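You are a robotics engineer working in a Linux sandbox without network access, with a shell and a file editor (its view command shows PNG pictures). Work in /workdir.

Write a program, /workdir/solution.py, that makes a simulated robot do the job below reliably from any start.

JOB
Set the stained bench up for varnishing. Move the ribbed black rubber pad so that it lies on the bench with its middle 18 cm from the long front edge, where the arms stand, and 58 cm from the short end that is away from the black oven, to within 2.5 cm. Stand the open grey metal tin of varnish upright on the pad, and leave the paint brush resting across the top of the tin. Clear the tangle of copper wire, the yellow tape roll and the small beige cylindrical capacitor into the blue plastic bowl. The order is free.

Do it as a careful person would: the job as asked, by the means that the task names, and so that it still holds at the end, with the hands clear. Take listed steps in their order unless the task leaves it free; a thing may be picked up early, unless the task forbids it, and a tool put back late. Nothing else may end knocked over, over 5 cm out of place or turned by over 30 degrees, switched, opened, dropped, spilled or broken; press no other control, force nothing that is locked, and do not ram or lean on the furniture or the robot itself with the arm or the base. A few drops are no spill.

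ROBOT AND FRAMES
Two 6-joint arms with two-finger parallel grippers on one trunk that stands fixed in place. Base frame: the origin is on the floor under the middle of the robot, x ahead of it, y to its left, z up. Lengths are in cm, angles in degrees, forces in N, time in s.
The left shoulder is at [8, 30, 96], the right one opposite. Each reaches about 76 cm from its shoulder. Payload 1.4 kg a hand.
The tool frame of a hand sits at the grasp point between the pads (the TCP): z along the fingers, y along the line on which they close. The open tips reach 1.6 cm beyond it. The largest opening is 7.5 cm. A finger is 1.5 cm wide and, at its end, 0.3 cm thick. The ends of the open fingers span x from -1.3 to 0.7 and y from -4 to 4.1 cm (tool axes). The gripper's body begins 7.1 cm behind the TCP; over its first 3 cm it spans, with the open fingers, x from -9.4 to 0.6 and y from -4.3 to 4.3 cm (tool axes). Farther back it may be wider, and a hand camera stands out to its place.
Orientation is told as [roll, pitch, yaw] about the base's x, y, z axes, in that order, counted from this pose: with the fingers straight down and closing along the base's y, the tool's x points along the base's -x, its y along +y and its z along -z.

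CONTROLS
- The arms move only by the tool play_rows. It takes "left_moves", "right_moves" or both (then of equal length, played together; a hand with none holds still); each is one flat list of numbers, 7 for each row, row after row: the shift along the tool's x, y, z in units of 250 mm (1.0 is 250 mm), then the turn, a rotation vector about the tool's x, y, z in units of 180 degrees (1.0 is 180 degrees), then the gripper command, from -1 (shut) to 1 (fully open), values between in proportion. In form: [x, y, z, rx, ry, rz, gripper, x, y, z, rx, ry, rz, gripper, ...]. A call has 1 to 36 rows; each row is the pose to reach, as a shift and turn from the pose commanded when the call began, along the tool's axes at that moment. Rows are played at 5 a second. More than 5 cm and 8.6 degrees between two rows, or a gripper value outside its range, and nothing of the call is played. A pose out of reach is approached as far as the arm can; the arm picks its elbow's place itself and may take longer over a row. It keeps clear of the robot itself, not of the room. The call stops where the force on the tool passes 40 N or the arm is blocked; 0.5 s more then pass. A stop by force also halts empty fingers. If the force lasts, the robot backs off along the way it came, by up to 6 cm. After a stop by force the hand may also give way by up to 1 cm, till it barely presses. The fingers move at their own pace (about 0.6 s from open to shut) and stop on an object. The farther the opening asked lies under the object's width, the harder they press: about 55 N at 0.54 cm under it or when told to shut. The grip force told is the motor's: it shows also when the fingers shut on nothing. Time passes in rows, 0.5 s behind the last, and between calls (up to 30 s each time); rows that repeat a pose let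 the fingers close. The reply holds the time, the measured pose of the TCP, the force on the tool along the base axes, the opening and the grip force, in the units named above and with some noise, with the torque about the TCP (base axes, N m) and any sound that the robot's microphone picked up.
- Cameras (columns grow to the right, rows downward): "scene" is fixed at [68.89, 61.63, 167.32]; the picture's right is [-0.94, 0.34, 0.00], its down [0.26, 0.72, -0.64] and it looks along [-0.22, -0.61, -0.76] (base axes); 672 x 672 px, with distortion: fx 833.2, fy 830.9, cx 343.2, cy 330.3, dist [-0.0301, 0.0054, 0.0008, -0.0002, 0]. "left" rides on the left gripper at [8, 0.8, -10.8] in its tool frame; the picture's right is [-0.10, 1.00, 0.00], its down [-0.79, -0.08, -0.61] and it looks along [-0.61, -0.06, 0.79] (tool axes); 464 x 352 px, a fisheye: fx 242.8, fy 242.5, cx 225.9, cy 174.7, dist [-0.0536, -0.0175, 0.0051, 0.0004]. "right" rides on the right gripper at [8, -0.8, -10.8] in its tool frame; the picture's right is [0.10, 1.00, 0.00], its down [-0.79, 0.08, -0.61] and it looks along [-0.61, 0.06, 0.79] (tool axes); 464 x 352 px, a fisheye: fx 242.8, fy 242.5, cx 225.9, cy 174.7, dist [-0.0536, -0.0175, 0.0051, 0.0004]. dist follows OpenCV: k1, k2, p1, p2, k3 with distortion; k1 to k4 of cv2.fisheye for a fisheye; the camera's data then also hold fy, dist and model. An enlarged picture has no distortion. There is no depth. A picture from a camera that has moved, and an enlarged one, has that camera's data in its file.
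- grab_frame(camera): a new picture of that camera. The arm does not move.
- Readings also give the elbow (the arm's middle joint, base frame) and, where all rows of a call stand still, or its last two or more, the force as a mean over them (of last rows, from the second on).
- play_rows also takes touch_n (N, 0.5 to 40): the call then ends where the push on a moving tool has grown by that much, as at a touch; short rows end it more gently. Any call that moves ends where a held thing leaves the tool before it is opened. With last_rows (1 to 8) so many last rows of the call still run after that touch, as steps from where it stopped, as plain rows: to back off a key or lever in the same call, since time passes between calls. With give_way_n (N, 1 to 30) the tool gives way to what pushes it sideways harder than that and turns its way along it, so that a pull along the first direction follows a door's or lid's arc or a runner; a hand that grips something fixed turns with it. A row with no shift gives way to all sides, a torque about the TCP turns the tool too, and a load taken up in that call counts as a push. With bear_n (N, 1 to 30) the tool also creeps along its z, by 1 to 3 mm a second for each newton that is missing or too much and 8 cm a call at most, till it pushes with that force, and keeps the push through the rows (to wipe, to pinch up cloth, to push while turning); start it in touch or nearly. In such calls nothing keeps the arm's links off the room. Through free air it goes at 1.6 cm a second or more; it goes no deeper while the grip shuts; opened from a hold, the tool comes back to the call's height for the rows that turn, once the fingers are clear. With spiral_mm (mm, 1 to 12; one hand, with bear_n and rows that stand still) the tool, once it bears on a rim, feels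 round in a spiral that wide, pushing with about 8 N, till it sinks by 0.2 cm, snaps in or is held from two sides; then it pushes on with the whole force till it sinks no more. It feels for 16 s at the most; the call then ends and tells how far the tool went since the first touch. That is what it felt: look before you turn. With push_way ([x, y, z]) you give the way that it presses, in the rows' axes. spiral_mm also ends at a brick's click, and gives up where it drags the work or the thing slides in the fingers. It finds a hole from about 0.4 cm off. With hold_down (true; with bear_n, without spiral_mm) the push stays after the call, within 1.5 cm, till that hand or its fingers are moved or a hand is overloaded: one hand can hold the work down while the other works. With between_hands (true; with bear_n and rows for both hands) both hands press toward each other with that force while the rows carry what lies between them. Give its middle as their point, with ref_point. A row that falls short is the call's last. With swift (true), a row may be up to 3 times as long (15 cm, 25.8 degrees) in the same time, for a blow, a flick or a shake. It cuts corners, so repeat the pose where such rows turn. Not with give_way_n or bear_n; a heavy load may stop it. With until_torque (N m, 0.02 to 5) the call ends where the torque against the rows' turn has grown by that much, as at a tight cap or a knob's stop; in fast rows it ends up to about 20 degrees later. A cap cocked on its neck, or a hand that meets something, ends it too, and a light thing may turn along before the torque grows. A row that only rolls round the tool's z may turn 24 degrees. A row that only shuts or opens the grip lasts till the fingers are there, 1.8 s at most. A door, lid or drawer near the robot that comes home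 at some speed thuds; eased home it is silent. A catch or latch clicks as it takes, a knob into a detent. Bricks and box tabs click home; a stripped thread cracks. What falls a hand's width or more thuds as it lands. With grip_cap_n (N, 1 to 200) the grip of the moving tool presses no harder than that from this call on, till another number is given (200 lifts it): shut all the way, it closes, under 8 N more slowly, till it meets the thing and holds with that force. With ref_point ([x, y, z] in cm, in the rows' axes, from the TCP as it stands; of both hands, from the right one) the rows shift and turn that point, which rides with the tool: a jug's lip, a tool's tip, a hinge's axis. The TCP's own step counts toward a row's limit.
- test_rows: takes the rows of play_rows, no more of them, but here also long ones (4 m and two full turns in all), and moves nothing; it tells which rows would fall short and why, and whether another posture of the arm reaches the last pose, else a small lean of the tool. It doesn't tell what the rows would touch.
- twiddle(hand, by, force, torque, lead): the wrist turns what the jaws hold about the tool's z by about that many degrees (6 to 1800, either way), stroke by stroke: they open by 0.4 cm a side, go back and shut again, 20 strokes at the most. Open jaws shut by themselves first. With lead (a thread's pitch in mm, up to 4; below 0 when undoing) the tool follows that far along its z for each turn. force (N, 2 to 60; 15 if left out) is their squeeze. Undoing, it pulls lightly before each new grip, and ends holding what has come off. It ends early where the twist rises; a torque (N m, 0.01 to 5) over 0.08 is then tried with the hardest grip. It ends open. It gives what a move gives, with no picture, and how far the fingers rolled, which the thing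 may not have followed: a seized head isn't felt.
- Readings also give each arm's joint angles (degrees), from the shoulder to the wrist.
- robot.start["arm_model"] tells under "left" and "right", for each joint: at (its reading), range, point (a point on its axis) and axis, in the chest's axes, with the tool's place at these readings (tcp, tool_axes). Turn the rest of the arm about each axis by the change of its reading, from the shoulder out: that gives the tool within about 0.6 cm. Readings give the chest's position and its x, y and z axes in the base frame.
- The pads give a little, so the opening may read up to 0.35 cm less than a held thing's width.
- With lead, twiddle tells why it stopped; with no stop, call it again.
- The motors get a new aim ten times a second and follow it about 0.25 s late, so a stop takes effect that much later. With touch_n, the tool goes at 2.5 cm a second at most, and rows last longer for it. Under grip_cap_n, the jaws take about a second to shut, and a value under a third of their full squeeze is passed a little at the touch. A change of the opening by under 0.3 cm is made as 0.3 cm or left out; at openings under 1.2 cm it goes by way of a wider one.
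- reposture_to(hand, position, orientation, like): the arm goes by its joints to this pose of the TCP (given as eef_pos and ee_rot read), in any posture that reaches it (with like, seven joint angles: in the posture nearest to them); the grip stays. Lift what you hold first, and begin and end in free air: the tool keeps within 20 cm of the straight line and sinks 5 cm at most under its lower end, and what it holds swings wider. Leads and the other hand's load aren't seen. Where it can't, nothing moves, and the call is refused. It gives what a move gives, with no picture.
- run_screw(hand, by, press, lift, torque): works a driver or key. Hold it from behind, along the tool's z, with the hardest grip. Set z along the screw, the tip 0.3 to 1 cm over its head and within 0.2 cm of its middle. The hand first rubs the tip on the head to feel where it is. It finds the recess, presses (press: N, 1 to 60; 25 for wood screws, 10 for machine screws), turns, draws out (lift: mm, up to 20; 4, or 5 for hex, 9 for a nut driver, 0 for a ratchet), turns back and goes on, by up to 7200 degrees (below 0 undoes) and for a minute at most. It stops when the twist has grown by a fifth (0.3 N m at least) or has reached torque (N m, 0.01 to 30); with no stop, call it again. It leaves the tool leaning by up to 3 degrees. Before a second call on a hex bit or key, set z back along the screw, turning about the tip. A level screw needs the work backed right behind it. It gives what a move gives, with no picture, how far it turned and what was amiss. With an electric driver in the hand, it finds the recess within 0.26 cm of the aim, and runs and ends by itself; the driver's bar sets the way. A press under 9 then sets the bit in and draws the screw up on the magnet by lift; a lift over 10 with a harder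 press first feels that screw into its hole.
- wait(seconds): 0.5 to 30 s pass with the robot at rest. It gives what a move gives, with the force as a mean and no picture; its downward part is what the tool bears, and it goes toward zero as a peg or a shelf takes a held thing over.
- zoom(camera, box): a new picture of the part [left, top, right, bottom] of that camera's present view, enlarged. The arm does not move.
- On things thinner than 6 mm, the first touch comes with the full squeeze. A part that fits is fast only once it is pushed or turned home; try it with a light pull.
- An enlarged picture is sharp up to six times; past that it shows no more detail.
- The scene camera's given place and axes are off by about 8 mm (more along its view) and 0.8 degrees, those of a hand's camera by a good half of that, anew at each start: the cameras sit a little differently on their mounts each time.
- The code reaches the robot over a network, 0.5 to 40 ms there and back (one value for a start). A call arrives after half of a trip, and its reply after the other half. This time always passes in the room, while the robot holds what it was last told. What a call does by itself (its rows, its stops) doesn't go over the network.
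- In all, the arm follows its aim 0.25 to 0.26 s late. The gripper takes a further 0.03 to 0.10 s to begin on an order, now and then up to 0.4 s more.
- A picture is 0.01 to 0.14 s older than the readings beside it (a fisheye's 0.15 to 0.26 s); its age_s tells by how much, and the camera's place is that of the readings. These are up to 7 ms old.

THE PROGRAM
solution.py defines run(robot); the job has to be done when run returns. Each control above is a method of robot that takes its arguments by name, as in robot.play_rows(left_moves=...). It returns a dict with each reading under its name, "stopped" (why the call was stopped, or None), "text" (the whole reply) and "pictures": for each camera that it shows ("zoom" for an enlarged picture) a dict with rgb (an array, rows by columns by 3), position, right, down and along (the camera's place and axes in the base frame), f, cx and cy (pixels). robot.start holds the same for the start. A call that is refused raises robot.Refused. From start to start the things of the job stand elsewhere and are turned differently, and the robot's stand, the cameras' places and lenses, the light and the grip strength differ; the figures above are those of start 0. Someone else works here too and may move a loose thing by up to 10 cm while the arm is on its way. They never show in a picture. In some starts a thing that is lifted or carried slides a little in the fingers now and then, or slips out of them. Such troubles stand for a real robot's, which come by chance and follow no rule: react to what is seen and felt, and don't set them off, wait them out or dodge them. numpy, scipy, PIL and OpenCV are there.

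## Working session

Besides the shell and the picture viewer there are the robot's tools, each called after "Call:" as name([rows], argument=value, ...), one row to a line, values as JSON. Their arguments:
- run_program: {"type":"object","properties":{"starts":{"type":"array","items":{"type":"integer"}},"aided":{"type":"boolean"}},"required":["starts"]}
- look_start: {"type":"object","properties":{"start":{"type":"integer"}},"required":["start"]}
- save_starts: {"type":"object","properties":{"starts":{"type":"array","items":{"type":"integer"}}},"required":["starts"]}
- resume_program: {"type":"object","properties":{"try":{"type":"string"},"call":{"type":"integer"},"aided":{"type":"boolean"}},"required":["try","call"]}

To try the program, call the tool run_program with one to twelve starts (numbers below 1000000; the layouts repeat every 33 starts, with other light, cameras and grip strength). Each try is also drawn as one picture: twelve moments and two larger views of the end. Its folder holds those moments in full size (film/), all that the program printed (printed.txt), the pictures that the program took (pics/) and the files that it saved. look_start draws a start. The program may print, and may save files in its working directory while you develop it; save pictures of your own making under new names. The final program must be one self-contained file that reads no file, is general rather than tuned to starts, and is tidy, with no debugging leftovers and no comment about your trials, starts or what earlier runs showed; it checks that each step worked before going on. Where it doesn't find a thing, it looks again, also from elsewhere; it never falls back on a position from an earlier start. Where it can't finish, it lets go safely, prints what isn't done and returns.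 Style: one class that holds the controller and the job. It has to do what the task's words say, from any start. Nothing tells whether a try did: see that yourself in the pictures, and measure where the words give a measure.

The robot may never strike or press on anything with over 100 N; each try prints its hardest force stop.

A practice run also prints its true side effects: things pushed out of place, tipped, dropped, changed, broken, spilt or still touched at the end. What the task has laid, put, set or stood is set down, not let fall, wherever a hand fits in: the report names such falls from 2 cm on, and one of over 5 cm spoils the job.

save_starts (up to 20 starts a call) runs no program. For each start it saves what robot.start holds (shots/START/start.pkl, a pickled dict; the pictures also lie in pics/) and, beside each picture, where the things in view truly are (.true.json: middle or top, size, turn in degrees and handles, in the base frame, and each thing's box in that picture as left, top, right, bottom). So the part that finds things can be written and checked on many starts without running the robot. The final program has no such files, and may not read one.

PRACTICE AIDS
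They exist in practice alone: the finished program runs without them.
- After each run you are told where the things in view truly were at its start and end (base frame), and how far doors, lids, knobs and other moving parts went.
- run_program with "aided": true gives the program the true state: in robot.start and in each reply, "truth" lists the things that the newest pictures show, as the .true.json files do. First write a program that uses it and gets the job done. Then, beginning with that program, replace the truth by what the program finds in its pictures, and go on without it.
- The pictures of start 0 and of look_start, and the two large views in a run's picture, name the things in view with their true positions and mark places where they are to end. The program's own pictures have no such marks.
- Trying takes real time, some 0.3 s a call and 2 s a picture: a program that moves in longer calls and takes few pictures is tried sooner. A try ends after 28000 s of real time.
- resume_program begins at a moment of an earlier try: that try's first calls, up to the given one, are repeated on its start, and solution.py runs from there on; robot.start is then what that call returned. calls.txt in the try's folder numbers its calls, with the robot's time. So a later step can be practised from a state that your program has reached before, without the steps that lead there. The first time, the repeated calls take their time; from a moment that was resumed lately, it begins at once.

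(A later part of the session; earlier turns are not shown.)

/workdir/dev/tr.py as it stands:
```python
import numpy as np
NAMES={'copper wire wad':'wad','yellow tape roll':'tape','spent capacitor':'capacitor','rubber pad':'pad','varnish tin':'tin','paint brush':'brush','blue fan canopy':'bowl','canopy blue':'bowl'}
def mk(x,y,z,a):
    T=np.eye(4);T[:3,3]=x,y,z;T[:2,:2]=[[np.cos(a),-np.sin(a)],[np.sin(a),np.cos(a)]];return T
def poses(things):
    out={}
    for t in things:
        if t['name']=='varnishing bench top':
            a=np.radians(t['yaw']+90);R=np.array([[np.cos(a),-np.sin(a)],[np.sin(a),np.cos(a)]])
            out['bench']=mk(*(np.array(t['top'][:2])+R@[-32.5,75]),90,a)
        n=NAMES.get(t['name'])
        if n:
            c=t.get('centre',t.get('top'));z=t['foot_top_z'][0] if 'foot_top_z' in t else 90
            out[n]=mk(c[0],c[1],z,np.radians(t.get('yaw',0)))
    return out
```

```bash
cd /workdir && cat src/b_job.py
```

```text
# ------------------------------------------------------------------------------------------------------------ the job

class BenchJob:
    """The controller of both arms, what is known of the bench and the things on it, and the job.

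    A step that does not work raises RuntimeError; the job then looks again and goes on from what it sees.
    """

    def __init__(self, robot):
        self.robot, self.state = robot, robot.start
        self.rng = np.random.default_rng(0)
        cameras = {name: make_view(picture) for name, picture in robot.start["pictures"].items()}
        self.cameras, self.scene_pose = cameras, cameras["scene"]["pose"]
        self.mount = {side: inverse(self.reading(side)) @ cameras[side]["pose"] for side in SIDES}
        self.command = {side: self.reading(side) for side in SIDES}
        self.opening = {side: OPEN for side in SIDES}
        self.error = {side: np.zeros(6) for side in SIDES}  # nudges the read pose to the true one
        self.trim = {side: np.zeros(6) for side in SIDES}  # added to the command against sag and friction
        self.located = set()  # the hands that have been located on the map
        self.parked = set()
        # The bench's axes start at the front corner of its free end, x to the back. "way" is the sign of y towards
        # the oven, which begins after "length". Until the bench has been seen, they mark the space ahead of the robot.
        self.bench, self.way, self.length = shift(40, 30, TOP), -1, 45
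        self.map = None
        self.things = {}  # name: (shape, pose)
        self.held = None  # (side, name, shape, pose in tool axes)
        self.cleared = {}  # the scrap that lies in the bowl, with its place there
        self.failed = []  # (name, side, tool pose) of the grips that came to nothing

    # ---------------------------------------------------------------------------------------------------------- moving

    def reading(self, side):
        T = shift(self.state[f"{side}_eef_pos"])
        T[:3, :3] = Rotation.from_euler("xyz", self.state[f"{side}_ee_rot"], degrees=True).as_matrix() * [-1, 1, -1]
        return T

    def hand(self, side):
        """The true pose of a tool."""
        return nudge(self.reading(side), self.error[side])

    def width(self, side):
        return self.state[f"{side}_gripper_width"]

    def joints(self, side, poses):
        """Joint angles and spare reach for true tool poses."""
        return solve(side, nudge(poses, -self.error[side]))

    def play(self, side, commands, openings):
        """Plays commanded poses and openings as rows."""
        start = self.command[side]
        steps = between(np.eye(4), inverse(start) @ commands) / np.repeat([25, np.pi], 3)
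        rows = np.c_[steps, np.clip(2 * np.asarray(openings) / OPEN - 1, -1, 1)]
        self.state = self.robot.play_rows(**{f"{side}_moves": rows.ravel().tolist()})
        self.command[side], self.opening[side] = commands[-1], openings[-1]
        short = [self.state[key] for key in self.state if "out of reach" in key]
        if self.state["stopped"] or short:
            self.command[side], self.trim[side] = self.reading(side), np.zeros(6)
            raise RuntimeError(f"the {side} arm stopped: {self.state['stopped'] or short[0]}")

    def follow(self, side, path, pace):
        """Moves a tool through true poses at up to pace cm a row, starting and ending gently."""
        self.parked.discard(side)
        path = np.concatenate([self.command[side][None], nudge(path, self.trim[side] - self.error[side])])
        steps = between(path[:-1], path[1:])
        rows = np.maximum(norm(steps[:, :3]) / pace, norm(steps[:, 3:]) / (min(3.5 * pace, 7.5) * DEG)) + 1e-6
        marks_at = np.r_[0, np.cumsum(rows)]
        for part in np.array_split(np.linspace(0, marks_at[-1], int(marks_at[-1]) + 2)[1:], 1 + marks_at[-1] // 30):
            before = 2 * part[0] - part[1] if len(part) > 1 else 0
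            if len(part) > 2:
                part = np.r_[before + np.array([0.15, 0.5]) * (part[0] - before), part[:-1],
                             part[-1] - np.array([0.5, 0.15, 0]) * (part[0] - before)]
            i = np.clip(np.searchsorted(marks_at, part) - 1, 0, len(rows) - 1)
            commands = nudge(path[i], steps[i] * ((part - marks_at[i]) / rows[i])[:, None])
            self.play(side, commands, np.full(len(part), self.opening[side]))

    def settle(self, side, target, tolerance, rounds=8):
        """Trims the command until the soft arm has come to the target."""
        for _ in range(rounds):
            miss = between(self.hand(side), target)
            if norm(miss[:3]) < tolerance and norm(miss[3:]) < 1.5 * DEG + 0.05 * tolerance:
                return
            self.trim[side] = np.clip(self.trim[side] + 0.9 * miss, -TRIM_LIMIT, TRIM_LIMIT)
            self.follow(side, target[None], 1.5)

    def move(self, side, target, tolerance=None, pace=1.0, rounds=8):
        self.follow(side, target[None], pace)
        if tolerance:
            self.settle(side, target, tolerance, rounds)

    def set_fingers(self, side, opening, rows=1):
        """Opens or shuts the fingers in so many equal steps."""
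        openings = np.r_[np.linspace(self.width(side), opening, rows + 1)[1:], opening]
        self.play(side, np.tile(self.command[side], (len(openings), 1, 1)), openings)

    def clearance(self, side, poses, opening, load=None, close=(), without=()):
        """How far arm, hand and load (points in tool axes) stay from everything at each tool pose.

        Fingers and load are meant to touch what "close" names. The things named by "without" count as gone.
        """
        parts = (*hand_parts(opening), np.zeros((0, 3)) if load is None else load)
        sizes = [len(part) for part in parts]
        points = np.float32(apply(poses, np.vstack(parts)))
        leeway = {name: np.repeat(np.float32([0, 0, 0, 0, 0.8] if name == "bowl" else [2, 2, 0, 0, 2.5]), sizes)
                  for name in close}
        links = np.float32(LINK_POINTS @ forward(side, self.joints(side, poses)[0])[1])
        room = np.min([(points[..., 2] - TOP + leeway.get("bench", 0)).min(1), self.from_furniture(points).min(1) - 1,
                       self.from_furniture(links).min(1) - LINK_RADIUS], axis=0)
        for name, (shape, pose) in self.things.items():
            near = norm(poses[:, :3, 3] - pose[:3, 3]) < 23 + SHAPES[shape]["size"]
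            if name not in without and near.any():
                room[near] = np.minimum(room[near], (distance_to(shape, pose, points[near]) + leeway.get(name, 0)).min(1))
        return room

    def from_furniture(self, points):
        """The distance of points from the oven and from the wall behind the bench."""
        local = apply(inverse(self.bench), points)
        oven = box_distance(local, (OVEN_DEPTH + 40, self.way * (self.length + 40), 0), (40, 40, OVEN_HEIGHT))
        return np.minimum(oven, BENCH_DEPTH - local[..., 0])

    def routes(self, side, goal, level):
        """Candidate paths of a tool to a goal; with level, only those that keep its load the same way up."""
        start, t = self.hand(side), np.linspace(0, 1, 33)
        centre = shift(self.held[3][:3, 3] if self.held else np.zeros(3))
        a, b = start @ centre, goal @ centre
        step = between(a, b)
        sideways = unit(np.cross(step[:3], UP))
        found = []
        for height, bow in grid([0, 3, 5, 7.5, 10, 13, 17], [0, 5, -5, 11, -11, 18, -18]):
            path = nudge(a, t[:, None] * step)
            path[:, :3, 3] += np.sin(np.pi * t)[:, None] * bow * sideways
            path = np.concatenate([np.tile(a, (4, 1, 1)), path, np.tile(b, (4, 1, 1))])
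            rise = np.minimum(np.minimum(np.arange(41), np.arange(41)[::-1]) / 4, 1)
            path[:, 2, 3] += rise * np.maximum(TOP + height - path[:, 2, 3], 0)
            found.append(path @ inverse(centre))
        if not level:
            t = np.linspace(0, 1, 41)[:, None]
            q0, q1 = self.joints(side, np.array([start, goal]))[0]
            for fold, wait in grid([0, 0.15, 0.3, 0.5, 0.75, 1], [0, 0.15, 0.3]):
                q = q0 + np.clip((t - wait) / (1 - 2 * wait), 0, 1) * (q1 - q0)
                q[:, 1:4] += fold * np.clip(np.minimum(t, 1 - t) / 0.3, 0, 1) * (FOLDED - q[:, 1:4])
                found.append(nudge(forward(side, q)[0], self.error[side]))
        return np.array(found)

    def best_route(self, side, goal):
        """The shortest of the routes that keep well clear of everything, or None."""
        level = self.held is not None and self.held[1] not in SCRAP
        paths = self.routes(side, goal, level)
        spare = self.joints(side, paths)[1]
        paths = paths[spare.min(1) >= min(0.5, spare[0, 0] - 0.05, spare[0, -1] - 0.05)]
        if not len(paths):
            return None
        load = apply(self.held[3], skin(self.held[2])) if self.held else None
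        room = self.clearance(side, paths.reshape(-1, 4, 4), self.width(side), load).reshape(len(paths), -1)
        steps = between(paths[:, :-1], paths[:, 1:])
        lengths = norm(steps[..., :3]) + 10 * norm(steps[..., 3:])
        crowding = 12 * np.exp(-(room[:, 1:] + room[:, :-1]) / 2 / (0.8 if self.held else 1.6))
        cost = np.sum(lengths * (1 + crowding), 1)
        if self.held:
            load = (paths @ self.held[3])[:, 1:, :3, 3]
            cost += np.sum(lengths * (load[..., 2] - TOP), 1) * (0.4 if level else 0.03)
            if "tin" in self.things and not level:
                cost += 5 * np.sum(lengths * (norm((load - self.things["tin"][1][:3, 3])[..., :2]) < 8), 1)
        cost[room.min(1) < min(0.8, room[0, 0] - 0.2, room[0, -1] - 0.2)] = np.inf
        return paths[np.argmin(cost)] if np.isfinite(cost.min()) else None

    def travel(self, side, goal):
        """Takes a tool to a goal by a clear route, with the other arm out of the way."""
        for other in set(SIDES) - {side}:
            self.park(other)
        route = self.best_route(side, goal)
        if route is None:
            raise RuntimeError(f"no clear route for the {side} arm")
        self.trim[side] = np.r_[0, 0, np.clip(self.trim[side][2], 0.3, 1.2) if self.held else 0.3, 0, 0, 0]
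        self.follow(side, route[1:], PACE.get(self.held[1], 3.0) if self.held else 4.5)

    def park(self, side):
        """Folds an arm away to its side, out of the scene camera's view of the bench."""
        if side in self.parked:
            return
        goal = nudge(forward(side, np.r_[SIDES[side] * 90 * DEG, FOLDED, 0, 0])[0], self.error[side])
        route = self.best_route(side, goal) if self.map else None
        if route is None:
            start = self.hand(side)
            raised = shift(0, 0, max(0, TOP + 12 - start[2, 3])) @ start
            q0, q1 = self.joints(side, np.array([raised, goal]))[0]
            q = np.linspace([q0, np.r_[q0[0], q1[1:4], q0[4:]]], [np.r_[q0[0], q1[1:4], q0[4:]], q1], 15, axis=1)
            route = nudge(forward(side, q.reshape(-1, 6))[0], self.error[side])
        self.trim[side] = np.zeros(6)
        self.follow(side, route, 4.5)
        self.parked.add(side)

    # --------------------------------------------------------------------------------------------------------- looking

    def on_top(self, points, margin=0.0):
        """Which points lie over the free part of the bench top, at least margin inside it."""
        depth, length = np.moveaxis(apply(inverse(self.bench), points)[..., :2] * [1, self.way], -1, 0)
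        return np.minimum(np.minimum(depth, BENCH_DEPTH - depth), np.minimum(length, self.length - length)) > margin

    def bench_points(self, spacing, margin=0.0):
        local = grid(np.arange(-margin, BENCH_DEPTH, spacing), np.arange(-margin, self.length + margin, spacing), [0])
        return apply(self.bench, local * [1, self.way, 1])

    def prepare(self, view):
        """Marks where the robot is in a view's way, and tells its colours relative to the bench's wood."""
        own = view.get("side")
        view["free"] = np.full(view["colours"].shape[:2], np.inf, np.float32)
        for side in [own] if own else SIDES:
            parts = [apply(self.hand(side), part) for part in hand_parts(self.width(side))[:3 if own else 4]]
            places = forward(side, self.joints(side, self.hand(side))[0])[1]
            parts += [] if own else [np.vstack(places[i:i + 2, None] + r * unit(CUBE)) for i, r in enumerate((5, 5, 8))]
            for part in parts:
                cover(view, part, 0, 0.25 if own else 1.5)
        if own:
            view["rays"] = rays(view, pixel_grid(*view["free"].shape)).astype(np.float32)
            view["free"][view["rays"][..., 2] < np.cos(54 * DEG)] = 0
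        pixels = project(view, self.bench_points(0.5))
        colours = sample(view["colours"], pixels)[sample(self.among(view)["free"], pixels, cv2.INTER_NEAREST) == np.inf]
        colours = colours if len(colours) > 50 else view["colours"][::4, ::4].reshape(-1, 3)
        colours = colours[np.argsort(colours[:, 0])][len(colours) * 5 // 10:len(colours) * 9 // 10]
        view["colours"] = view["colours"] - np.median(colours, axis=0)
        return view

    def among(self, view, *but):
        """The view with the known things, but for the named ones, marked as being in the way."""
        view = dict(view, free=view["free"].copy())
        things = dict(self.things)
        if self.held:
            side, name, shape, pose = self.held
            things[name] = shape, self.hand(side) @ pose
        for name, (shape, pose) in things.items():
            if name not in but:
                points = apply(pose, skin(shape))
                cover(view, points, norm(points.mean(0) - view["pose"][:3, 3]) - 1, 0.3)
        return view

    def scene_look(self, points=None, tiles=1):
        """A scene picture; with points, an enlarged one of them, pieced together from tiles x tiles parts."""
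        plain = dict(self.cameras["scene"], pose=self.scene_pose)
        size, boxes = len(plain["colours"]), []
        if points is not None:
            pixels = np.clip(project(plain, points), 0, size)
            span = np.clip(np.ptp(pixels, axis=0).max(), tiles * size / 5, size) // tiles
            corner = np.clip((pixels.min(0) + pixels.max(0) - span * tiles) / 2, 0, size - span * tiles) // 1
            boxes = [np.r_[at, at + span].astype(int).tolist() for at in corner + span * grid(*[range(tiles)] * 2)]
        parts = [make_view(self.robot.zoom(camera="scene", box=box)["pictures"]["zoom"]) for box in boxes]
        if len(parts) == 1:
            view = parts[0]
        else:
            view = make_view(self.robot.grab_frame(camera="scene")["pictures"]["scene"])
            view = pieced_together(view, parts, corner, size / span, size * tiles) if parts else view
        return self.prepare(dict(view, pose=self.scene_pose))

    def hand_look(self, side):
        """A picture from a hand, placed on the map; that also tells where the hand truly is."""
        self.state = self.robot.wait(seconds=0.5)
        view = make_view(self.robot.grab_frame(camera=side)["pictures"][side])
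        view = self.prepare(dict(view, pose=self.hand(side) @ self.mount[side], side=side, reading=self.reading(side)))
        self.register(view, side)
        return view

    def make_map(self, view):
        """Keeps the pattern of the bare bench top from a scene view."""
        view = self.among(view)
        wood = cv2.resize(likeness(view["colours"][::4, ::4], PAINT_INDEX["wood"]), view["free"].shape[::-1])
        bare = (view["free"] == np.inf) & (cv2.blur(wood, (151, 151)) > 0.2)
        self.map = dict(view, pattern=blur(pattern(view), 1.0), bare=bare.astype(np.uint8))

    def matches(self, view, reach):
        """Spots of the map, and the pixels near their expected ones at which a hand's view shows them."""
        ground = on_bench(view["pose"], view["rays"])
        pixels = project(self.map, ground).astype(np.float32)
        expected = cv2.remap(self.map["pattern"], cv2.resize(pixels, None, fx=2, fy=2), None, cv2.INTER_LINEAR)
        expected = cv2.resize(expected, None, fx=0.5, fy=0.5, interpolation=cv2.INTER_AREA)
        free = view["free"] == np.inf
        valid = free & (cv2.remap(self.map["bare"], pixels, None, cv2.INTER_NEAREST) > 0) & self.on_top(ground, 0.5)
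        valid &= view["rays"] @ view["pose"][2, :3] < -0.2
        spots, found = patch_matches(band_pass(expected, valid, 0.9, 5), band_pass(pattern(view), free, 0.9, 5),
                                     valid, reach)
        return ground[spots[:, 1], spots[:, 0]], found

    def register(self, view, side):
        """Finds the hand's true pose from the bench's pattern in its view. Without a good match the old error stays."""
        known = side in self.located
        tool, step = self.hand(side), np.zeros(6)
        slack = np.repeat([0.5, 1.2 * DEG] if known else [1.5, 5 * DEG], 3)
        trial = self.among(view)

        def misses(step):
            return project(dict(view, pose=nudge(tool, step) @ self.mount[side]), points) - pixels

        for reach in (24, 8, 4) if known else (45, 10, 4):
            trial["pose"] = nudge(tool, step) @ self.mount[side]
            points, pixels = self.matches(trial, reach)
            if len(points) < 10:
                return
            if reach > 10:
                errors = misses(step)
                agree = np.array([norm(errors - e) < 4 + 0.15 * reach for e in errors])
                points, pixels = (array[agree[agree.sum(1).argmax()]] for array in (points, pixels))
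            step = least_squares(lambda x: np.r_[misses(x).ravel() / 0.7, x / slack], step, x_scale=slack,
                                 loss="cauchy", f_scale=4 if reach > 10 else 1.2).x
        good = norm(misses(step)) < 1.2
        view["fit"] = good.sum(), len(good)
        if good.sum() >= max(12, 0.4 * len(good)):
            self.error[side] = between(self.reading(side), nudge(tool, step))
            self.located.add(side)
            view["pose"] = self.hand(side) @ self.mount[side]
            view["links"] = unit(apply(inverse(self.map["pose"]), points[good])), pixels[good]

    def vantages(self, side, points, weights, distance):
        """Tool poses from which the hand's camera sees the points well from about that distance, the best first."""
        aim = np.average(points, axis=0, weights=weights) - arm_base(side)
        middle = np.r_[np.arctan2(aim[1], aim[0]), np.array([20, 75, 60, 0, 0]) * DEG]
        q = middle + self.rng.uniform(-1, 1, (30000, 6)) * np.array([45, 35, 45, 25, 45, 110]) * DEG
        poses = nudge(forward(side, q)[0], self.error[side])
        cameras = poses @ self.mount[side]
        keep = (self.joints(side, poses)[1] > 1.5) & (poses[:, 2, 3] > TOP + 12)
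        keep &= self.on_top(cameras[:, :3, 3], 7 if self.located else 14)
        q, poses, cameras = q[keep], poses[keep], cameras[keep]
        local = apply(inverse(cameras), points)
        across, down = np.moveaxis(local[..., :2] / norm(local)[..., None], -1, 0)
        inside = np.minimum(0.72 - np.hypot(across, down), np.minimum(down + 0.58, 0.12 * np.abs(across) - down))
        steep = (cameras[:, None, 2, 3] - points[:, 2]) / norm(local)
        sharp = np.minimum(distance / norm(local), 1) * np.minimum(steep / 0.75, 1) * (local[..., 2] > 0)
        worth = (np.clip(inside / 0.08 + 0.3, 0, 1) * sharp) @ weights / np.sum(weights)
        worth -= 0.02 * norm(q - self.joints(side, self.hand(side))[0])
        best = poses[np.argsort(-worth)[:300]]
        return best[self.clearance(side, best, OPEN) > 4] if len(best) else best

    def look_at(self, side, points, weights=None, distance=28):
        """Takes a hand to where it sees the points, and looks; None if it has no such place."""
        for pose in self.vantages(side, points, np.ones(len(points)) if weights is None else weights, distance)[:8]:
            if self.best_route(side, pose) is not None:
                self.travel(side, pose)
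                return self.hand_look(side)
        return None

    # ------------------------------------------------------------------------------------------------------- the bench

    def fit_bench(self, views):
        """Finds the front edge, the oven and the free end in the views. Tells whether the free end was seen."""
        wood, dark, border, normals, behind = (np.concatenate(c) for c in zip(*map(top_outline, views)))
        facing = np.sum(border * normals, 1) < 0
        front = straight_edge(border[facing], normals[facing], np.pi, 60 * DEG)
        if len(front) < 40:
            raise RuntimeError("the bench's front edge is not in view")
        inward = line_normal(front)
        inner = straight_edge(border[facing & behind], normals[facing & behind], np.arctan2(*-inward[::-1]), 5 * DEG)
        sharp = len(inner) > 100
        front, inward = (inner, line_normal(inner)) if sharp else (front, inward)
        axes = np.array([inward, [-inward[1], inward[0]]])
        edge = np.array([np.median(front @ inward), 0])
        wood, dark = wood @ axes.T - edge, dark @ axes.T - edge
        strips = [wood[np.abs(wood[:, 0] - depth) < 1, 1] for depth in range(24, 56, 2)]
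        ends = np.array([(strip.min(), strip.max()) for strip in strips if len(strip)]).reshape(-1, 2)
        if not len(ends):
            raise RuntimeError("the bench's top is not in view")
        ends = np.percentile(ends[:, 0], 25), np.percentile(ends[:, 1], 75)
        if self.map is None:
            dark = dark[np.abs(dark[:, 0] - 40) < 16, 1]
            self.way = -1 if np.sum(np.abs(dark - ends[0] + 8) < 8) >= np.sum(np.abs(dark - ends[1] - 8) < 8) else 1
        oven, free_end = ends[::-self.way]
        outward, depth = -self.way * axes[1], border @ inward - edge[0]
        way = np.arctan2(outward[1], outward[0])
        usable = behind & (depth > 2) & (depth < 58) & (border @ outward > -self.way * free_end - 4)
        end = straight_edge(border[usable], normals[usable], way, 1.5 * DEG)
        if len(end) > 60:
            free_end = np.median(end[end @ inward <= np.percentile(end @ inward, 60)] @ axes[1])
        usable = behind & (depth > 20) & (depth < 58) & (border @ outward < -self.way * oven + 25)
        side = straight_edge(border[usable], normals[usable], way + np.pi, 1.5 * DEG)
        if len(side) > 60:
            oven = np.median(side @ axes[1])
        self.bench = shift(*(np.array([edge[0], free_end]) @ axes), TOP) @ spin(2, np.arctan2(inward[1], inward[0]))
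        self.length = abs(oven - free_end)
        return sharp and len(end) > 60

    def goal(self):
        return apply(self.bench, np.array([[GOAL_DEPTH, self.way * GOAL_ALONG, 0]]))[0]

    def fit_mount(self, view):
        """Sets the camera's place on the hand by where its picture shows the open fingertips."""
        side = view["side"]
        bare = dict(view, free=np.full_like(view["free"], np.inf))
        pose, rating = refine("fingers", view["pose"] @ inverse(self.mount[side]), [bare],
                              [0.3] * 3 + [0.4 * DEG] * 3, self.rng, 0.01)
        return rating, inverse(pose) @ view["pose"]

    def adjust(self, views):
        """Corrects the places of the scene camera and of the hand views together, so that all of them agree."""
        views = [view for view in views if "links" in view]
        slack = np.repeat([[1.0, 0.7 * DEG]] + [[0.7, 3 * DEG]] * 2 + [[0.4, 0.8 * DEG]] * len(views), 3, axis=1)
        given = self.cameras["scene"]["pose"]

        def poses(x):
            steps = x.reshape(-1, 6) * slack
            errors = [steps[1 + list(SIDES).index(view["side"])] + step for view, step in zip(views, steps[3:])]
            return nudge(given, steps[0]), errors, [nudge(view["reading"], error) @ self.mount[view["side"]]
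                                                    for view, error in zip(views, errors)]

        def misses(x):
            scene, _, cameras = poses(x)
            return np.concatenate([x] + [(project(dict(view, pose=camera), on_bench(scene, view["links"][0]))
                                          - view["links"][1]).ravel() for view, camera in zip(views, cameras)])

        self.scene_pose, errors, cameras = poses(least_squares(misses, np.zeros(slack.size)).x)
        self.map["pose"] = self.scene_pose
        for view, error, camera in zip(views, errors, cameras):
            view["pose"], self.error[view["side"]] = camera, error

    def survey(self):
        """Measures the bench and the cameras, and finds the things."""
        for side in SIDES:
            self.park(side)
        scene = self.scene_look()
        self.fit_bench([scene])
        self.fit_bench([self.prepare(scene)])
        scene = self.scene_look(self.bench_points(4), 3)
        self.find_all([scene], THINGS)
        self.make_map(scene)
        views, measured = [], 0
        near, far = sorted(SIDES, key=lambda side: SIDES[side] * self.way)

        def look(side, depths, lengths):
            view = self.look_at(side, apply(self.bench, grid(depths, lengths, [0]) * [1, self.way, 1]), distance=34)
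            views.extend([view] if view and "links" in view else [])
            return self.fit_bench([scene] + views)

        look(near, [0, 10, 20, 30, 40], np.arange(-60, -15, 10) + self.length)
        for attempt in range(5):
            measured += look(near, [0, 10, 20, 30], [-5, 5, 15, 25, 35])
            if measured > 1:
                break
        look(near, [0, 10, 20, 30, 40], [35, 45, 55, 65, 75])
        look(far, [0, 10, 20, 30], [45, 55, 65, 75, 85])
        look(far, [0, 10, 20, 30], [55, 65, 75, 85])
        for side in SIDES:
            fits = [self.fit_mount(view) for view in views if view["side"] == side]
            steps = [between(self.mount[side], mount) for rating, mount in fits if rating > SHAPES["fingers"]["sure"]]
            self.mount[side] = nudge(self.mount[side], np.median(steps, axis=0) if steps else np.zeros(6))
        self.adjust(views)
        scene["pose"] = self.scene_pose
        if not self.fit_bench([scene] + views):
            raise RuntimeError("the bench's edges could not be measured")
        self.find_all([scene] + views, THINGS)
        self.make_map(scene)

    # ------------------------------------------------------------------------------------------------------ the things

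    def resting(self, name, poses):
        """The poses, each raised to the height of what would carry the thing there."""
        poses = poses.copy()
        poses[:, 2, 3] = TOP
        middles = (poses @ shift(BRUSH_BALANCE * (name == "brush"), 0, 0))[:, :3, 3]
        for carrier, reach, height in (("pad", -0.5, PAD_HEIGHT), ("tin", 0, TIN_HEIGHT)):
            if carrier in self.things and name not in ("bowl", "pad", carrier) and (carrier == "pad" or name == "brush"):
                shape, pose = self.things[carrier]
                level = middles + (pose[2, 3] + 0.7 - TOP) * UP
                poses[distance_to(shape, pose, level) < reach, 2, 3] = pose[2, 3] + height
        return poses

    def fit(self, name, shape, pose, views, scatter):
        """The best resting pose of a shape near the given one, and how far its score lies above a sure one."""
        turn = scatter / SHAPES[shape]["size"] * bool(SHAPES[shape]["turns"])
        pose, rating = refine(shape, pose, views, [scatter, scatter, 0, 0, 0, turn], self.rng)
        return pose, rating - SHAPES[shape]["sure"]

    def search(self, name, views, centre=None, radius=None):
        """Looks for a thing all over the bench, or round a centre. Gives (margin, shape, pose) of the best fit."""
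        found = [(-1, None, None)]
        for shape in THINGS[name]:
            step, turns, size = (SHAPES[shape][key] for key in ("step", "turns", "size"))
            points = self.bench_points(step, 3)
            keep = np.min([norm(points - arm_base(side)) for side in SIDES], axis=0) < 88
            keep &= centre is None or norm((points - centre)[:, :2]) < radius
            for other, (other_shape, pose) in self.things.items():
                if other != name and other != "pad" and (name, other) not in (("pad", "tin"), ("brush", "tin")):
                    keep &= distance_to(other_shape, pose, points + 0.7 * UP) > 0
            angles = np.linspace(0, turns * DEG, 1 + int(turns * DEG * size / step / 1.5), endpoint=False)
            poses = self.resting(name, (shift(points[keep])[:, None] @ spin(2, angles)).reshape(-1, 4, 4))
            for stride, count in ((7, 3000), (1, 300)):
                poses = poses[np.argsort(-score(shape, poses, views, 0.7 * step, stride))[:count]]
            for _ in range(4):
                if len(poses):
                    pose, margin = self.fit(name, shape, poses[0], views, 0.7 * step)
                    found.append((margin, shape, pose))
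                    poses = poses[norm((poses - poses[0])[:, :3, :2].reshape(-1, 6)) * size
                                  + norm((poses - poses[0])[:, :3, 3]) > 3]
        return max(found, key=lambda candidate: candidate[0])

    def find_all(self, views, names):
        for name in names:
            margin, shape, pose = self.search(name, [self.among(view, name) for view in views])
            self.things.pop(name, None)
            if margin > 0:
                self.things[name] = shape, pose
```

```bash
cd /workdir && cat src/c_work.py; cat dev/rec.py dev/dbg.py dev/rep.py
```

```text
    def track(self, name, views, strict=0.0):
        """Finds a known thing again in new views, at its place or near it. Tells how far it has moved, or None."""
        shape, pose = self.things[name]
        views = [self.among(view, name) for view in views]
        found, margin = self.fit(name, shape, pose, views, 0.6)
        best = margin, shape, found
        if margin < 0.1:
            elsewhere = self.search(name, views, pose[:3, 3], 13)
            best = elsewhere if elsewhere[0] > max(margin + 0.05, strict) else best
        margin, new_shape, found = best
        if margin < 0:
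            return None
        turns = SHAPES[new_shape]["turns"] * DEG
        if turns:
            found = found @ spin(2, turns * np.round((heading(pose) - heading(found)) / turns))
        self.things[name] = new_shape, found
        step = between(pose, found)
        return norm(step[:3]) + norm(step[3:]) * SHAPES[shape]["size"] + 10 * (new_shape != shape)

    def unchanged(self, views, name, around):
        """Whether the named thing (if any) and the others round a place are still where they were thought to be."""
        moved = self.track(name, views) if name else 0
        if moved is None:
            raise RuntimeError(f"the {name} is not where it was")
        for other, (shape, pose) in list(self.things.items()):
            if other != name and norm((pose[:3, 3] - around)[:2]) < 24 + SHAPES[shape]["size"]:
                shift_seen = self.track(other, views, 0.15)
                if shift_seen is None or shift_seen < 2:
                    self.things[other] = shape, pose
                else:
                    moved = max(moved, shift_seen)
        return moved < 2

    def fit_held(self, view):
        """Finds how the held thing sits in the hand. Tells how far it has slid, or None if it is not seen there."""
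        side, name, shape, inside = self.held
        view = dict(self.among(view, name), pose=self.mount[side])
        fits = [refine(shape, spin(1, turn * DEG) @ inside, [view], [0.5, 0.15, 0.5, 1.5 * DEG, 4 * DEG, 1.5 * DEG],
                       self.rng, 0.003, np.zeros(3)) + (turn,) for turn in (0, -9, 9)]
        pose, rating, _ = max(fits, key=lambda fit: fit[1] - 0.004 * abs(fit[2]))
        if rating < SHAPES[shape]["sure"] - 0.05:
            return None
        self.held = side, name, shape, pose
        return norm(apply(pose, skin(shape)) - apply(inside, skin(shape))).max()

    # -------------------------------------------------------------------------------------------------------- planning

    def effort(self, side, poses, opening, back, steep, **more):
        """What it costs to come to each tool pose from that far back: infinite if out of reach or in collision."""
        spare = np.minimum(self.joints(side, poses)[1], self.joints(side, backed(poses, back, steep))[1] + 0.2)
        lean = np.arccos(np.clip(-poses[:, 2, 2], -1, 1))
        cost = np.where(spare > 0.6, 2 * np.exp(-np.abs(spare) / 1.5) + ((lean - 15 * DEG) / (35 * DEG)) ** 2, np.inf)
        cost += more.pop("costs")
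        best = np.argsort(cost)[:min(1500, np.isfinite(cost).sum())]
        room = np.zeros(len(poses))
        if len(best):
            room[best] = np.min([self.clearance(side, backed(poses[best], back * part, steep), opening, **more)
                                 for part in ((0, 0.3, 0.6, 1) if back > 4 else (0, 1))], axis=0)
        return np.where(room > 0.35, cost + 5 * np.exp(-np.abs(room) / 0.9), np.inf)

    def grip_costs(self, name, side, without=()):
        """The cost of each way to take a thing with that hand."""
        shape, pose = self.things[name]
        local, openings, _, costs = grips(shape)
        for opening in np.unique(openings):
            same = openings == opening
            costs[same] = self.effort(side, pose @ local[same], opening, HOVER, 1, costs=costs[same],
                                      close=("bench", name, self.carrier(name)), without=without)
        return costs

    def best_place(self, side, name, shape, inside, width, site, without=()):
        """The cheapest of a site's places for a thing that sits like that in the hand: its cost and the thing's pose."""
        places, costs = site["places"](side, shape, inside)
        costs = self.effort(side, places @ inverse(inside), min(OPEN, width + 1.6), site["back"], site["steep"],
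                            costs=costs, load=apply(inside, skin(shape)), close=("bench", site["on"]),
                            without=(name, *without))
        return costs.min(), places[np.argmin(costs)]

    def plan(self, name, site, without=()):
        """The best hand and grip (its index) to take a thing to a site, or None."""
        shape, pose = self.things[name]
        local, _, widths, _ = grips(shape)
        plans = []
        for side in SIDES:
            costs = self.grip_costs(name, side, without) + self.shunned(name, side, pose @ local)
            if side not in self.parked:
                costs += 0.3 * norm(between(self.hand(side), pose @ local)[:, 3:]) - 0.6
            for _ in range(2 if name in SCRAP else 6):
                index = np.argmin(costs)
                if not costs[index] < min([np.inf] + [plan[0] - 0.5 for plan in plans]):
                    break
                cost = self.best_place(side, name, shape, inverse(local[index]), widths[index], site, without)[0]
                plans.append((costs[index] + cost, side, index))
                steps = between(local[index], local)
                costs[norm(steps[:, :3]) + 5 * norm(steps[:, 3:]) < 1.4] = np.inf
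        best = min(plans, default=(np.inf,))
        return best[1:] if np.isfinite(best[0]) else None

    def shunned(self, name, side, poses):
        """An extra cost for grips like those that have failed on that thing."""
        steps = [between(pose, poses) for other, hand, pose in self.failed if (other, hand) == (name, side)]
        return sum(1.5 * np.exp(-norm(step[:, :3]) / 6 - norm(step[:, 3:]) / 0.5) for step in steps)

    def carrier(self, name):
        """What a thing rests on."""
        height = self.things[name][1][2, 3] - TOP
        return "bench" if height < 0.7 else "pad" if height < 4 else "tin"

    # A site tells the places for a thing with their costs, what it rests on there, and the way in.

    def level_site(self, name, on, middle):
        """Upright, with the thing's point of balance on the point that middle() gives."""
        start = heading(self.things[name][1])

        def places(side, shape, inside):
            turns = np.arange(-180, 180, 5) * DEG
            poses = shift(middle()) @ spin(2, start + turns) @ shift(-BRUSH_BALANCE * (name == "brush"), 0, 0)
            return poses, np.abs(turns) * (1.0 if name == "pad" else 0.3)

        return dict(places=places, on=on, back=2.5, steep=12)

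    def free_site(self, name, start, away_from, towards):
        """A free spot of the bench, away from some points and near another."""
        points = self.bench_points(3)
        points = points[self.on_top(points, 8) & (norm(points - self.goal()) < 32)]
        size = SHAPES[THINGS[name][0]]["size"]
        gap = np.min([norm((points - point)[:, :2]) for point in away_from], axis=0) - size
        points, gap = points[gap > 6], gap[gap > 6]

        def places(side, shape, inside):
            turns = np.arange(-180, 180, 15) * DEG
            costs = 0.06 * norm(points - towards) + 3 * np.exp((6 - gap) / 3)
            return ((shift(points)[:, None] @ spin(2, start + turns)).reshape(-1, 4, 4),
                    (costs[:, None] + 0.4 * np.abs(turns)).ravel())

        return dict(places=places, on="bench", back=2.5, steep=12)

    def bowl_site(self):
        """Low in the bowl, just above its floor or what lies there already."""

        def places(side, shape, inside):
            bowl = self.things["bowl"][1][:3, 3]
            draws = self.rng.uniform([0, -10, -1, -1, 0, 0], [360, 66, 1, 1, 360, 1], (60000, 6))
            turn, lean, roll, spread, bearing, rise = draws.T * np.array([DEG, DEG, 40 * DEG, 1, DEG, 1])[:, None]
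            poses = spin(2, turn) @ spin(1, np.pi - lean) @ spin(2, roll * 3) @ inside
            middle = apply(poses, skin(shape)).mean(1)
            radius = 4.5 * np.abs(spread)
            poses = shift(radius * np.cos(bearing), radius * np.sin(bearing), 2.5) @ shift(-middle) @ poses
            keep = self.joints(side, shift(bowl) @ poses @ inverse(inside))[1] > -0.5
            poses, radius, gap = poses[keep], radius[keep], 0.55 + 3.2 * rise[keep] ** 3
            points = apply(poses, skin(shape))
            floor = np.interp(norm(points[..., :2]), *np.transpose(BOWL_INSIDE))
            for other, spot in self.cleared.items():
                heap = np.interp(norm(points[..., :2] - spot), [2, 3], [HEAP[other], 0])
                floor = np.maximum(floor, heap)
            poses = shift(0, 0, (floor - points[..., 2]).max(1) + gap) @ poses
            height = apply(poses, skin(shape))[..., 2].mean(1)
            return shift(bowl) @ poses, 1.2 * height + 0.15 * np.abs(radius - 1.8)

        return dict(places=places, on="bowl", back=11.0, steep=1)

    def site_for(self, name):
        if name in SCRAP:
            return self.bowl_site()
        if name == "pad":
            return self.level_site(name, "bench", self.goal)
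        on, height = ("pad", PAD_HEIGHT) if name == "tin" else ("tin", TIN_HEIGHT)
        return self.level_site(name, on, lambda: self.things[on][1][:3, 3] + height * UP)

    # -------------------------------------------------------------------------------------------------------- handling

    def back_away(self, side, distance):
        """Draws a hand back from where it is by as much of that distance as it can reach."""
        poses = np.array([backed(self.hand(side), part * distance, steep)
                          for part in (1, 0.75, 0.5, 0.25) for steep in (1, 0.3)])
        poses = poses[self.joints(side, poses)[1] > 0.1]
        if len(poses):
            self.move(side, poses[0], pace=1.2)

    def take(self, name, side, index):
        """Grips a thing and lifts it a little. False if something has moved, so that a new plan is needed."""
        shape = self.things[name][0]
        grip, opening, width, _ = (column[index] for column in grips(shape))

        def target(back):
            return backed(self.things[name][1] @ grip, back)

        self.failed.append((name, side, target(0)))
        self.travel(side, target(HOVER))
        self.set_fingers(side, opening)
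        if not self.unchanged([self.hand_look(side)], name, target(0)[:3, 3]):
            self.failed.pop()
            return False
        self.move(side, target(NEAR), 0.4)
        moved = self.track(name, [self.hand_look(side)])
        if moved is not None and moved > 2:
            self.failed.pop()
            return False
        if moved is None and not self.unchanged([self.scene_look(around(target(0)[:3, 3], 14))], name, target(0)[:3, 3]):
            return False
        self.move(side, target(NEAR - 1), 0.2)
        self.move(side, target(0), 0.15, rounds=5)
        if norm(between(self.hand(side), target(0))[:3]) > 0.7:
            raise RuntimeError(f"the fingers did not come down round the {name}")
        openings = np.r_[np.arange(opening, max(width - 0.8, 1.2), -0.7)[1:], 0, 0, 0]
        self.play(side, np.tile(self.command[side], (len(openings), 1, 1)), openings)
        if abs(self.width(side) - width + 0.1) > (1.3 if name == "wad" else 0.9):
            self.set_fingers(side, opening, 3)
            raise RuntimeError(f"the grip on the {name} is {self.width(side)} cm wide")
        inside = inverse(self.hand(side)) @ self.things.pop(name)[1]
        inside[1, 3] -= (inside @ grip)[1, 3]
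        self.held = side, name, shape, inside
        self.move(side, backed(self.hand(side), 2.5, 6), 0.5, pace=0.6)
        self.check_hold(self.hand_look(side) if name not in SCRAP else None)
        return True

    def check_hold(self, view=None):
        """Makes sure that the thing is still in the hand, and tells how far it has slid there."""
        side, name = self.held[:2]
        slid = self.fit_held(view) if view else 0
        if (slid is None) if name == "tin" else self.width(side) < 0.7:
            self.held = None
            raise RuntimeError(f"the {name} is not in the hand")
        return slid or 0

    def put(self, site):
        """Carries the held thing to a site, sets it down there and draws the hand back."""
        side, name, shape, _ = self.held
        on = site["on"] if site["on"] != "bench" else None
        for _ in range(4):
            cost, place = self.best_place(side, name, shape, self.held[3], self.width(side), site)
            if not np.isfinite(cost):
                raise RuntimeError(f"no room to set the {name} down")
            before = self.things[on][1] if on else np.eye(4)
            self.travel(side, backed(place @ inverse(self.held[3]), site["back"], site["steep"]))
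            views = [self.hand_look(side), self.scene_look(around(place[:3, 3], 16))]
            slid = self.check_hold(views[0] if name not in SCRAP else None)
            hidden = name == "tin"
            if self.unchanged(views, None if hidden else on, place[:3, 3]) and slid < 2:
                break
            if hidden and on and "pad" in self.undone():
                raise RuntimeError("the pad has been moved")
        else:
            raise RuntimeError(f"the place for the {name} keeps changing")
        place = shift(self.things[on][1][:3, 3] - before[:3, 3]) @ place if on else place
        tool = place @ inverse(self.held[3])
        if on == "bowl":
            self.move(side, backed(tool, 8), 0.4)
            self.move(side, backed(tool, 2), 0.3)
            self.move(side, tool, 0.3, rounds=3)
        else:
            self.move(side, backed(tool, 1.2, 12), 0.2)
            self.move(side, shift(0, 0, -0.35) @ tool, 0.2, pace=0.4, rounds=3)
        self.check_hold()
        if (self.hand(side) - tool)[2, 3] > (2.5 if on == "bowl" else 0.9):
            self.move(side, backed(tool, site["back"], site["steep"]))
            raise RuntimeError(f"the {name} does not come down")
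        self.let_go(on)

    def let_go(self, on):
        side, name, shape, inside = self.held
        pose = self.hand(side) @ inside
        self.set_fingers(side, min(OPEN, self.width(side) + (2.6 if name == "tin" else 1.6)), 3)
        self.held = None
        self.failed = [entry for entry in self.failed if entry[0] != name]
        if on == "bowl":
            self.cleared[name] = (apply(pose, skin(shape)).mean(0) - self.things["bowl"][1][:3, 3])[:2]
            self.back_away(side, 11)
            return
        self.things[name] = shape, self.resting(name, (shift(pose[:3, 3]) @ spin(2, heading(pose)))[None])[0]
        self.back_away(side, HOVER)
        if self.track(name, [self.hand_look(side)]) is None:
            raise RuntimeError(f"the {name} is not where it was set down")

    def draw_nearer(self):
        """Draws the pad towards an arm, with the shut fingertips pressed on its top."""
        pose = self.things["pad"][1]
        turn, lean, roll, x = grid(np.arange(0, 360, 5), np.arange(30, 76, 3), np.arange(-112, 113, 14), [-4.4, 4.4]).T
        local = shift(x, 0, PAD_HEIGHT) @ spin(2, turn * DEG) @ spin(1, np.pi - lean * DEG) @ spin(2, roll * DEG)
        local = with_tips_at(local @ shift(0, 0, -1.5), 0.6, PAD_HEIGHT)
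        plans = []
        for side in SIDES:
            costs = self.effort(side, pose @ local, 0, 3.5, 1, costs=self.shunned("pad", side, pose @ local),
                                close=("bench", "pad"))
            for index in np.argsort(costs)[:min(40, np.isfinite(costs).sum())]:
                for length in (13, 9, 5):
                    pull = unit(pose[:3, 0] * np.sign(x[index]) + unit((arm_base(side) - pose[:3, 3]) * [1, 1, 0]))
                    path = shift(np.linspace(0, length, 8)[:, None] * pull) @ pose @ local[index]
                    load = apply(inverse(local[index]), skin("pad"))
                    room = self.clearance(side, path, 0, load, close=("bench",), without=("pad",)).min()
                    if room > 1 and self.joints(side, path)[1].min() > 0.5:
                        plans.append((costs[index] - 0.3 * length + 2 / room, side, index, length * pull))
        if not plans:
            raise RuntimeError("the pad is out of reach")
        _, side, index, pull = min(plans, key=lambda plan: plan[0])
        self.travel(side, backed(pose @ local[index], 3.5))
        self.set_fingers(side, 0)
        if self.unchanged([self.hand_look(side), self.scene_look(around(pose[:3, 3], 16))], "pad", pose[:3, 3]):
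            pose = self.things["pad"][1]
            touch = pose @ local[index]
            self.failed.append(("pad", side, touch))
            self.move(side, backed(touch, 1), 0.25)
            self.move(side, shift(0, 0, -DRAW_PRESS) @ touch, pace=0.5)
            self.move(side, shift(pull - DRAW_PRESS * UP) @ touch, pace=0.6)
            self.move(side, backed(shift(pull) @ touch, 6, 12))
            self.things["pad"] = "pad", shift(0.8 * pull) @ pose
            self.track("pad", [self.hand_look(side), self.scene_look(around(pose[:3, 3] + pull / 2, 18))])
        self.set_fingers(side, OPEN)

    def bring(self, name, site):
        """One step towards getting a thing to a site: the move itself, or else one that makes it possible."""
        plan = self.plan(name, site)
        if plan:
            if self.take(name, *plan):
                self.put(site)
            return
        pose = self.things[name][1]
        end = self.things["bowl"][1][:3, 3] if name in SCRAP else self.goal()
        others = [other for other in self.things if other not in (name, "bowl", site["on"], self.carrier(name))]
        for other in sorted(others, key=lambda other: (other not in SCRAP, other == "tin")):
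            there = self.things[other][1]
            if min(norm(there[:3, 3] - pose[:3, 3]), norm(there[:3, 3] - end)) < 30 and self.plan(name, site, (other,)):
                aside = self.free_site(other, heading(there), [pose[:3, 3], self.goal()], there[:3, 3])
                if self.shift_to(other, [self.site_for(other), aside] if other in SCRAP else [aside]):
                    return
        if not self.shift_to(name, [self.free_site(name, heading(pose), [pose[:3, 3]], end)]):
            if name != "pad":
                raise RuntimeError(f"no hand can take the {name} to its place")
            self.draw_nearer()

    def shift_to(self, name, sites):
        """Takes a thing to the first of the sites for which there is a plan; False if there is none."""
        for site in sites:
            plan = self.plan(name, site)
            if plan:
                if self.take(name, *plan):
                    self.put(site)
                return True
        return False

    def undone(self):
        """The things that are not yet where they belong, in the order of the work."""
        names = [name for name in SCRAP if name not in self.cleared]
        at = {name: apply(pose, np.array([[BRUSH_BALANCE * (name == "brush"), 0, 0]]))[0]
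              for name, (_, pose) in self.things.items()}
        loaded = "tin" in at and self.carrier("tin") == "pad"
        done = "pad" in at and norm(at["pad"] - self.goal()) < (1.8 if loaded else 1.0)
        names += [] if done else ["pad"]
        done = done and loaded and norm((at["tin"] - at["pad"])[:2]) < 1.6
        names += [] if done else ["tin"]
        done = done and "brush" in at and self.carrier("brush") == "tin" and norm((at["brush"] - at["tin"])[:2]) < 2.5
        return names + ([] if done else ["brush"])

    def work(self):
        self.survey()
        for _ in range(20):
            names = self.undone()
            if not names:
                break
            self.bring(names[0], self.site_for(names[0]))
        for side in SIDES:
            self.park(side)


def run(robot):
    BenchJob(robot).work()


import sys, pickle, time, traceback
sys.path.insert(0, '/workdir/dev')
import tr
np.set_printoptions(precision=2, suppress=True, linewidth=200)


class Rec:
    def __init__(s, robot):
        s.robot, s.start, s.Refused, s.log = robot, robot.start, robot.Refused, [('start', {}, robot.start)]
        s.truth = tr.poses(robot.start.get('truth', []))

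    def __getattr__(s, n):
        def call(**k):
            r = getattr(s.robot, n)(**k)
            s.log.append((n, k, r))
            s.truth.update(tr.poses(r.get('truth', [])))
            return r
        return call


def run(robot):
    R = Rec(robot)
    real = sys.stdout
    sys.stdout = open('out.txt', 'w', buffering=1)
    t = time.process_time()
    try:
        import dbg
        J = dbg.wrap(globals())(R)
        J.main()
    except Exception:
        traceback.print_exc(file=sys.stdout)
        print(traceback.format_exc()[-600:], file=real)
    finally:
        pickle.dump(R.log, open('log.pkl', 'wb'))
        print('cpu %.0f calls %d' % (time.process_time() - t, len(R.log)))
        sys.stdout = real
import numpy as np,time
def wrap(G):
    globals().update(G)
    class Dbg(G['BenchJob']):
        def main(s):
            s.work()
        def survey(s):
            super().survey();s.report()
        def terr(s,n):
            T=s.robot.truth
            return (s.things[n][1]-T[n])[:3,3] if n in T and n in s.things else ''
        def track(s,name,views,strict=0.0):
            r=super().track(name,views,strict)
            if not strict or (r or 0)>2: print(s.n(),'track',name,r if r is None else '%.2f'%r,'%.2f'%s.lastm,'terr',s.terr(name))
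            return r
        def fit(s,*a):
            r=super().fit(*a)
            if a[-1]==0.6: s.lastm=r[1]
            return r
        def fit_held(s,v):
            a=s.held[3];r=super().fit_held(v);d=between(a,s.held[3]);print(s.n(),'fit_held',r,d[:3],d[3:]/DEG);return r
        def plan(s,name,site,without=()):
            t=time.process_time();r=super().plan(name,site,without);x=''
            if r:
                sh,P=s.things[name];g=grips(sh)[0][r[1]];T=P@g;q,sp=s.joints(r[0],T);x='%s at %s lean %.0f q %s spare %.1f'%(r[0],g[:3,3],np.arccos(-T[2,2])/DEG,(q/DEG).round(),sp)
            print(s.n(),'PLAN',name,site['on'],without,x,'%.1fs'%(time.process_time()-t));return r
        def best_place(s,side,name,shape,inside,width,site,without=()):
            r=super().best_place(side,name,shape,inside,width,site,without)
            if s.held:
                T=r[1]@inverse(inside);print(s.n(),'place %.1f'%r[0],apply(r[1],skin(shape)).mean(0),'lean %.0f tilt %.0f'%(np.arccos(-T[2,2])/DEG,tilt(r[1])/DEG),'low %.1f'%(apply(r[1],skin(shape))[:,2].min()),'room %.1f'%s.clearance(side,T[None],min(7.5,width+1.6),close=('bench',))[0])
            return r
        def settle(s,side,target,tol,rounds=8):
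            n=len(s.robot.log);m0=between(s.hand(side),target);super().settle(side,target,tol,rounds);m=between(s.hand(side),target)
            print('     settle',m0[:3],'->',m[:3],'%.1f deg'%(norm(m[3:])/DEG),len(s.robot.log)-n,'trim',s.trim[side][:3],'F',s.state[side+'_ft_force'],'w',s.width(side))
        def n(s): return '#%d'%(len(s.robot.log)-1)
        def report(s):
            T=s.robot.truth
            if 'bench' in T:
                g=apply(T['bench'],np.array([[18,-58,0.]]))[0];print('goal err',s.goal()-g,'length %.1f'%s.length)
            for n in THINGS:
                if n not in s.things: print('  ',n,'MISSING');continue
                sh,P=s.things[n]
                if n in T: print('  ',sh,(P-T[n])[:3,3],'%.0f'%((heading(P)-heading(T[n]))/DEG%360) if SHAPES[sh]['turns'] else '')
        def fit_bench(s,views):
            r=super().fit_bench(views);T=s.robot.truth
            if 'bench' in T:
                d=inverse(T['bench'])@s.bench;print(s.n(),'bench',r,s.way,'front %.1f end %.1f ang %.1f oven %.1f'%(d[0,3]+50*np.sin(heading(d)),d[1,3],heading(d)/DEG,s.length-d[1,3]))
            return r
        def hand_look(s,side):
            v=super().hand_look(side);e=s.error[side]
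            print(s.n(),'look',side,'cam',v['pose'][:3,3].round(),v.get('fit'),'links' in v,'err',e[:3],e[3:]/DEG);return v
        def fit_mount_(s,v):
            r=super().fit_mount(v);d=between(inverse(s.mount[v['side']]),inverse(r[1]));print('   mount',v['side'],'%.2f'%r[0],d[:3],d[3:]/DEG);return r
        def search(s,name,views,*a,**k):
            t=time.process_time();r=super().search(name,views,*a,**k)
            if not a: print(s.n(),'search',name,'%.2f'%r[0],r[1],None if r[2] is None else r[2][:3,3],'%.1fs'%(time.process_time()-t));return r
    return Dbg
"""offline replay of a logged try: pictures in order, moves skipped"""
import sys;sys.path.insert(0,'/workdir/dev')
import sol,pickle,tr,dbg,numpy as np,cv2
from sol import *
np.set_printoptions(precision=2, suppress=True, linewidth=200)
class Rob:
    Refused=Exception
    def __init__(s,d):
        s.all=pickle.load(open(d+'/log.pkl','rb'));s.i=0;s.start=s.all[0][2];s.state=s.start;s.truth=tr.poses(s.start.get('truth',[]))
        for n,k,r in s.all[:45]:
            for a,b in tr.poses(r.get('truth',[])).items(): s.truth.setdefault(a,b)
    @property
    def log(s): return s.all[:s.i+1]
    def skip(s):
        while s.i+1<len(s.all) and s.all[s.i+1][0] in('play_rows','wait'): s.i+=1;s.state=s.all[s.i][2]
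        return s.state
    def wait(s,**k): return s.skip()
    def pic(s,**k):
        s.skip();s.i+=1;n,k,r=s.all[s.i];s.truth.update(tr.poses(r.get('truth',[])));return r
    grab_frame=zoom=pic
    def peek(s):
        s.skip();return s.all[s.i+1][1].get('camera') if s.i+1<len(s.all) else None
D=dbg.wrap(vars(sol))
class Rep(D):
    quiet=False
    def park(s,side): s.state=s.robot.skip()
    def look_at(s,side,*a,**k):
        if s.robot.peek()!=side: return None
        return s.hand_look(side)
    def find_all(s,views,names):
        s.views=views
        if s.use_truth:
            for n in names: s.things[n]=(n,s.robot.truth[n])
            for n in names: s.things[n]=(n,s.fit(n,n,s.things[n][1],[s.among(v,n) for v in views],1.2)[0])
        else: super().find_all(views,names)
def job(d,use_truth=True):
    J=Rep(Rob(d));J.use_truth=use_truth;return J
def rgb(v):
    c=v['colours'];L,a,b=c[...,0],c[...,1],c[...,2];g=L-(a-b)/3
    return np.clip(np.exp(np.stack([g+a,g,g-b],-1))*[200,180,160]-8,0,255).astype(np.uint8)
def crop(v,shape,pose,size=330,draw=True,pad=1.25):
    rows=SHAPES[shape]['marks'];P=apply(pose,rows[:,:3]);px=project(v,P)
    c=(px.min(0)+px.max(0))/2;h=np.ptp(px,axis=0).max()/2*pad+4;k=size/2/h
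    M=np.array([[k,0,size/2-k*c[0]],[0,k,size/2-k*c[1]]])
    if 'rgb' not in v['cache']: v['cache']['rgb']=rgb(v)
    im=cv2.warpAffine(v['cache']['rgb'],M,(size,size),flags=cv2.INTER_CUBIC)
    eye=apply(inverse(pose),v['pose'][None,:3,3])[0]
    f=np.sum((eye-rows[:,:3])*rows[:,6:9],1)>0;o=np.sum((eye-rows[:,:3])*rows[:,9:12],1)>0
    act=(f!=o)|(f&(rows[:,13]==1))|(rows[:,13]==2)
    free=sample(v['free'],px,cv2.INTER_NEAREST)>norm(P-v['pose'][:3,3])
    if draw:
        for p,fr in zip(px[act]@M[:,:2].T+M[:,2],free[act]): cv2.circle(im,(int(p[0]*4),int(p[1]*4)),5,(0,255,0) if fr else (255,0,0),-1,cv2.LINE_AA,2)
        a,b=evidence(shape,pose[None],v,.14)
        cv2.putText(im,'%.2f/%.2f'%(a[0]/max(b[0],1e-3),b[0]),(3,16),0,.55,(255,255,0),1,cv2.LINE_AA)
    return im
def sheet(ims,cols,path='/workdir/dev/a.png'):
    ims=list(ims);ims+=[0*ims[0]]*(-len(ims)%cols)
    cv2.imwrite(path,np.vstack([np.hstack(ims[j:j+cols]) for j in range(0,len(ims),cols)])[...,::-1])
```

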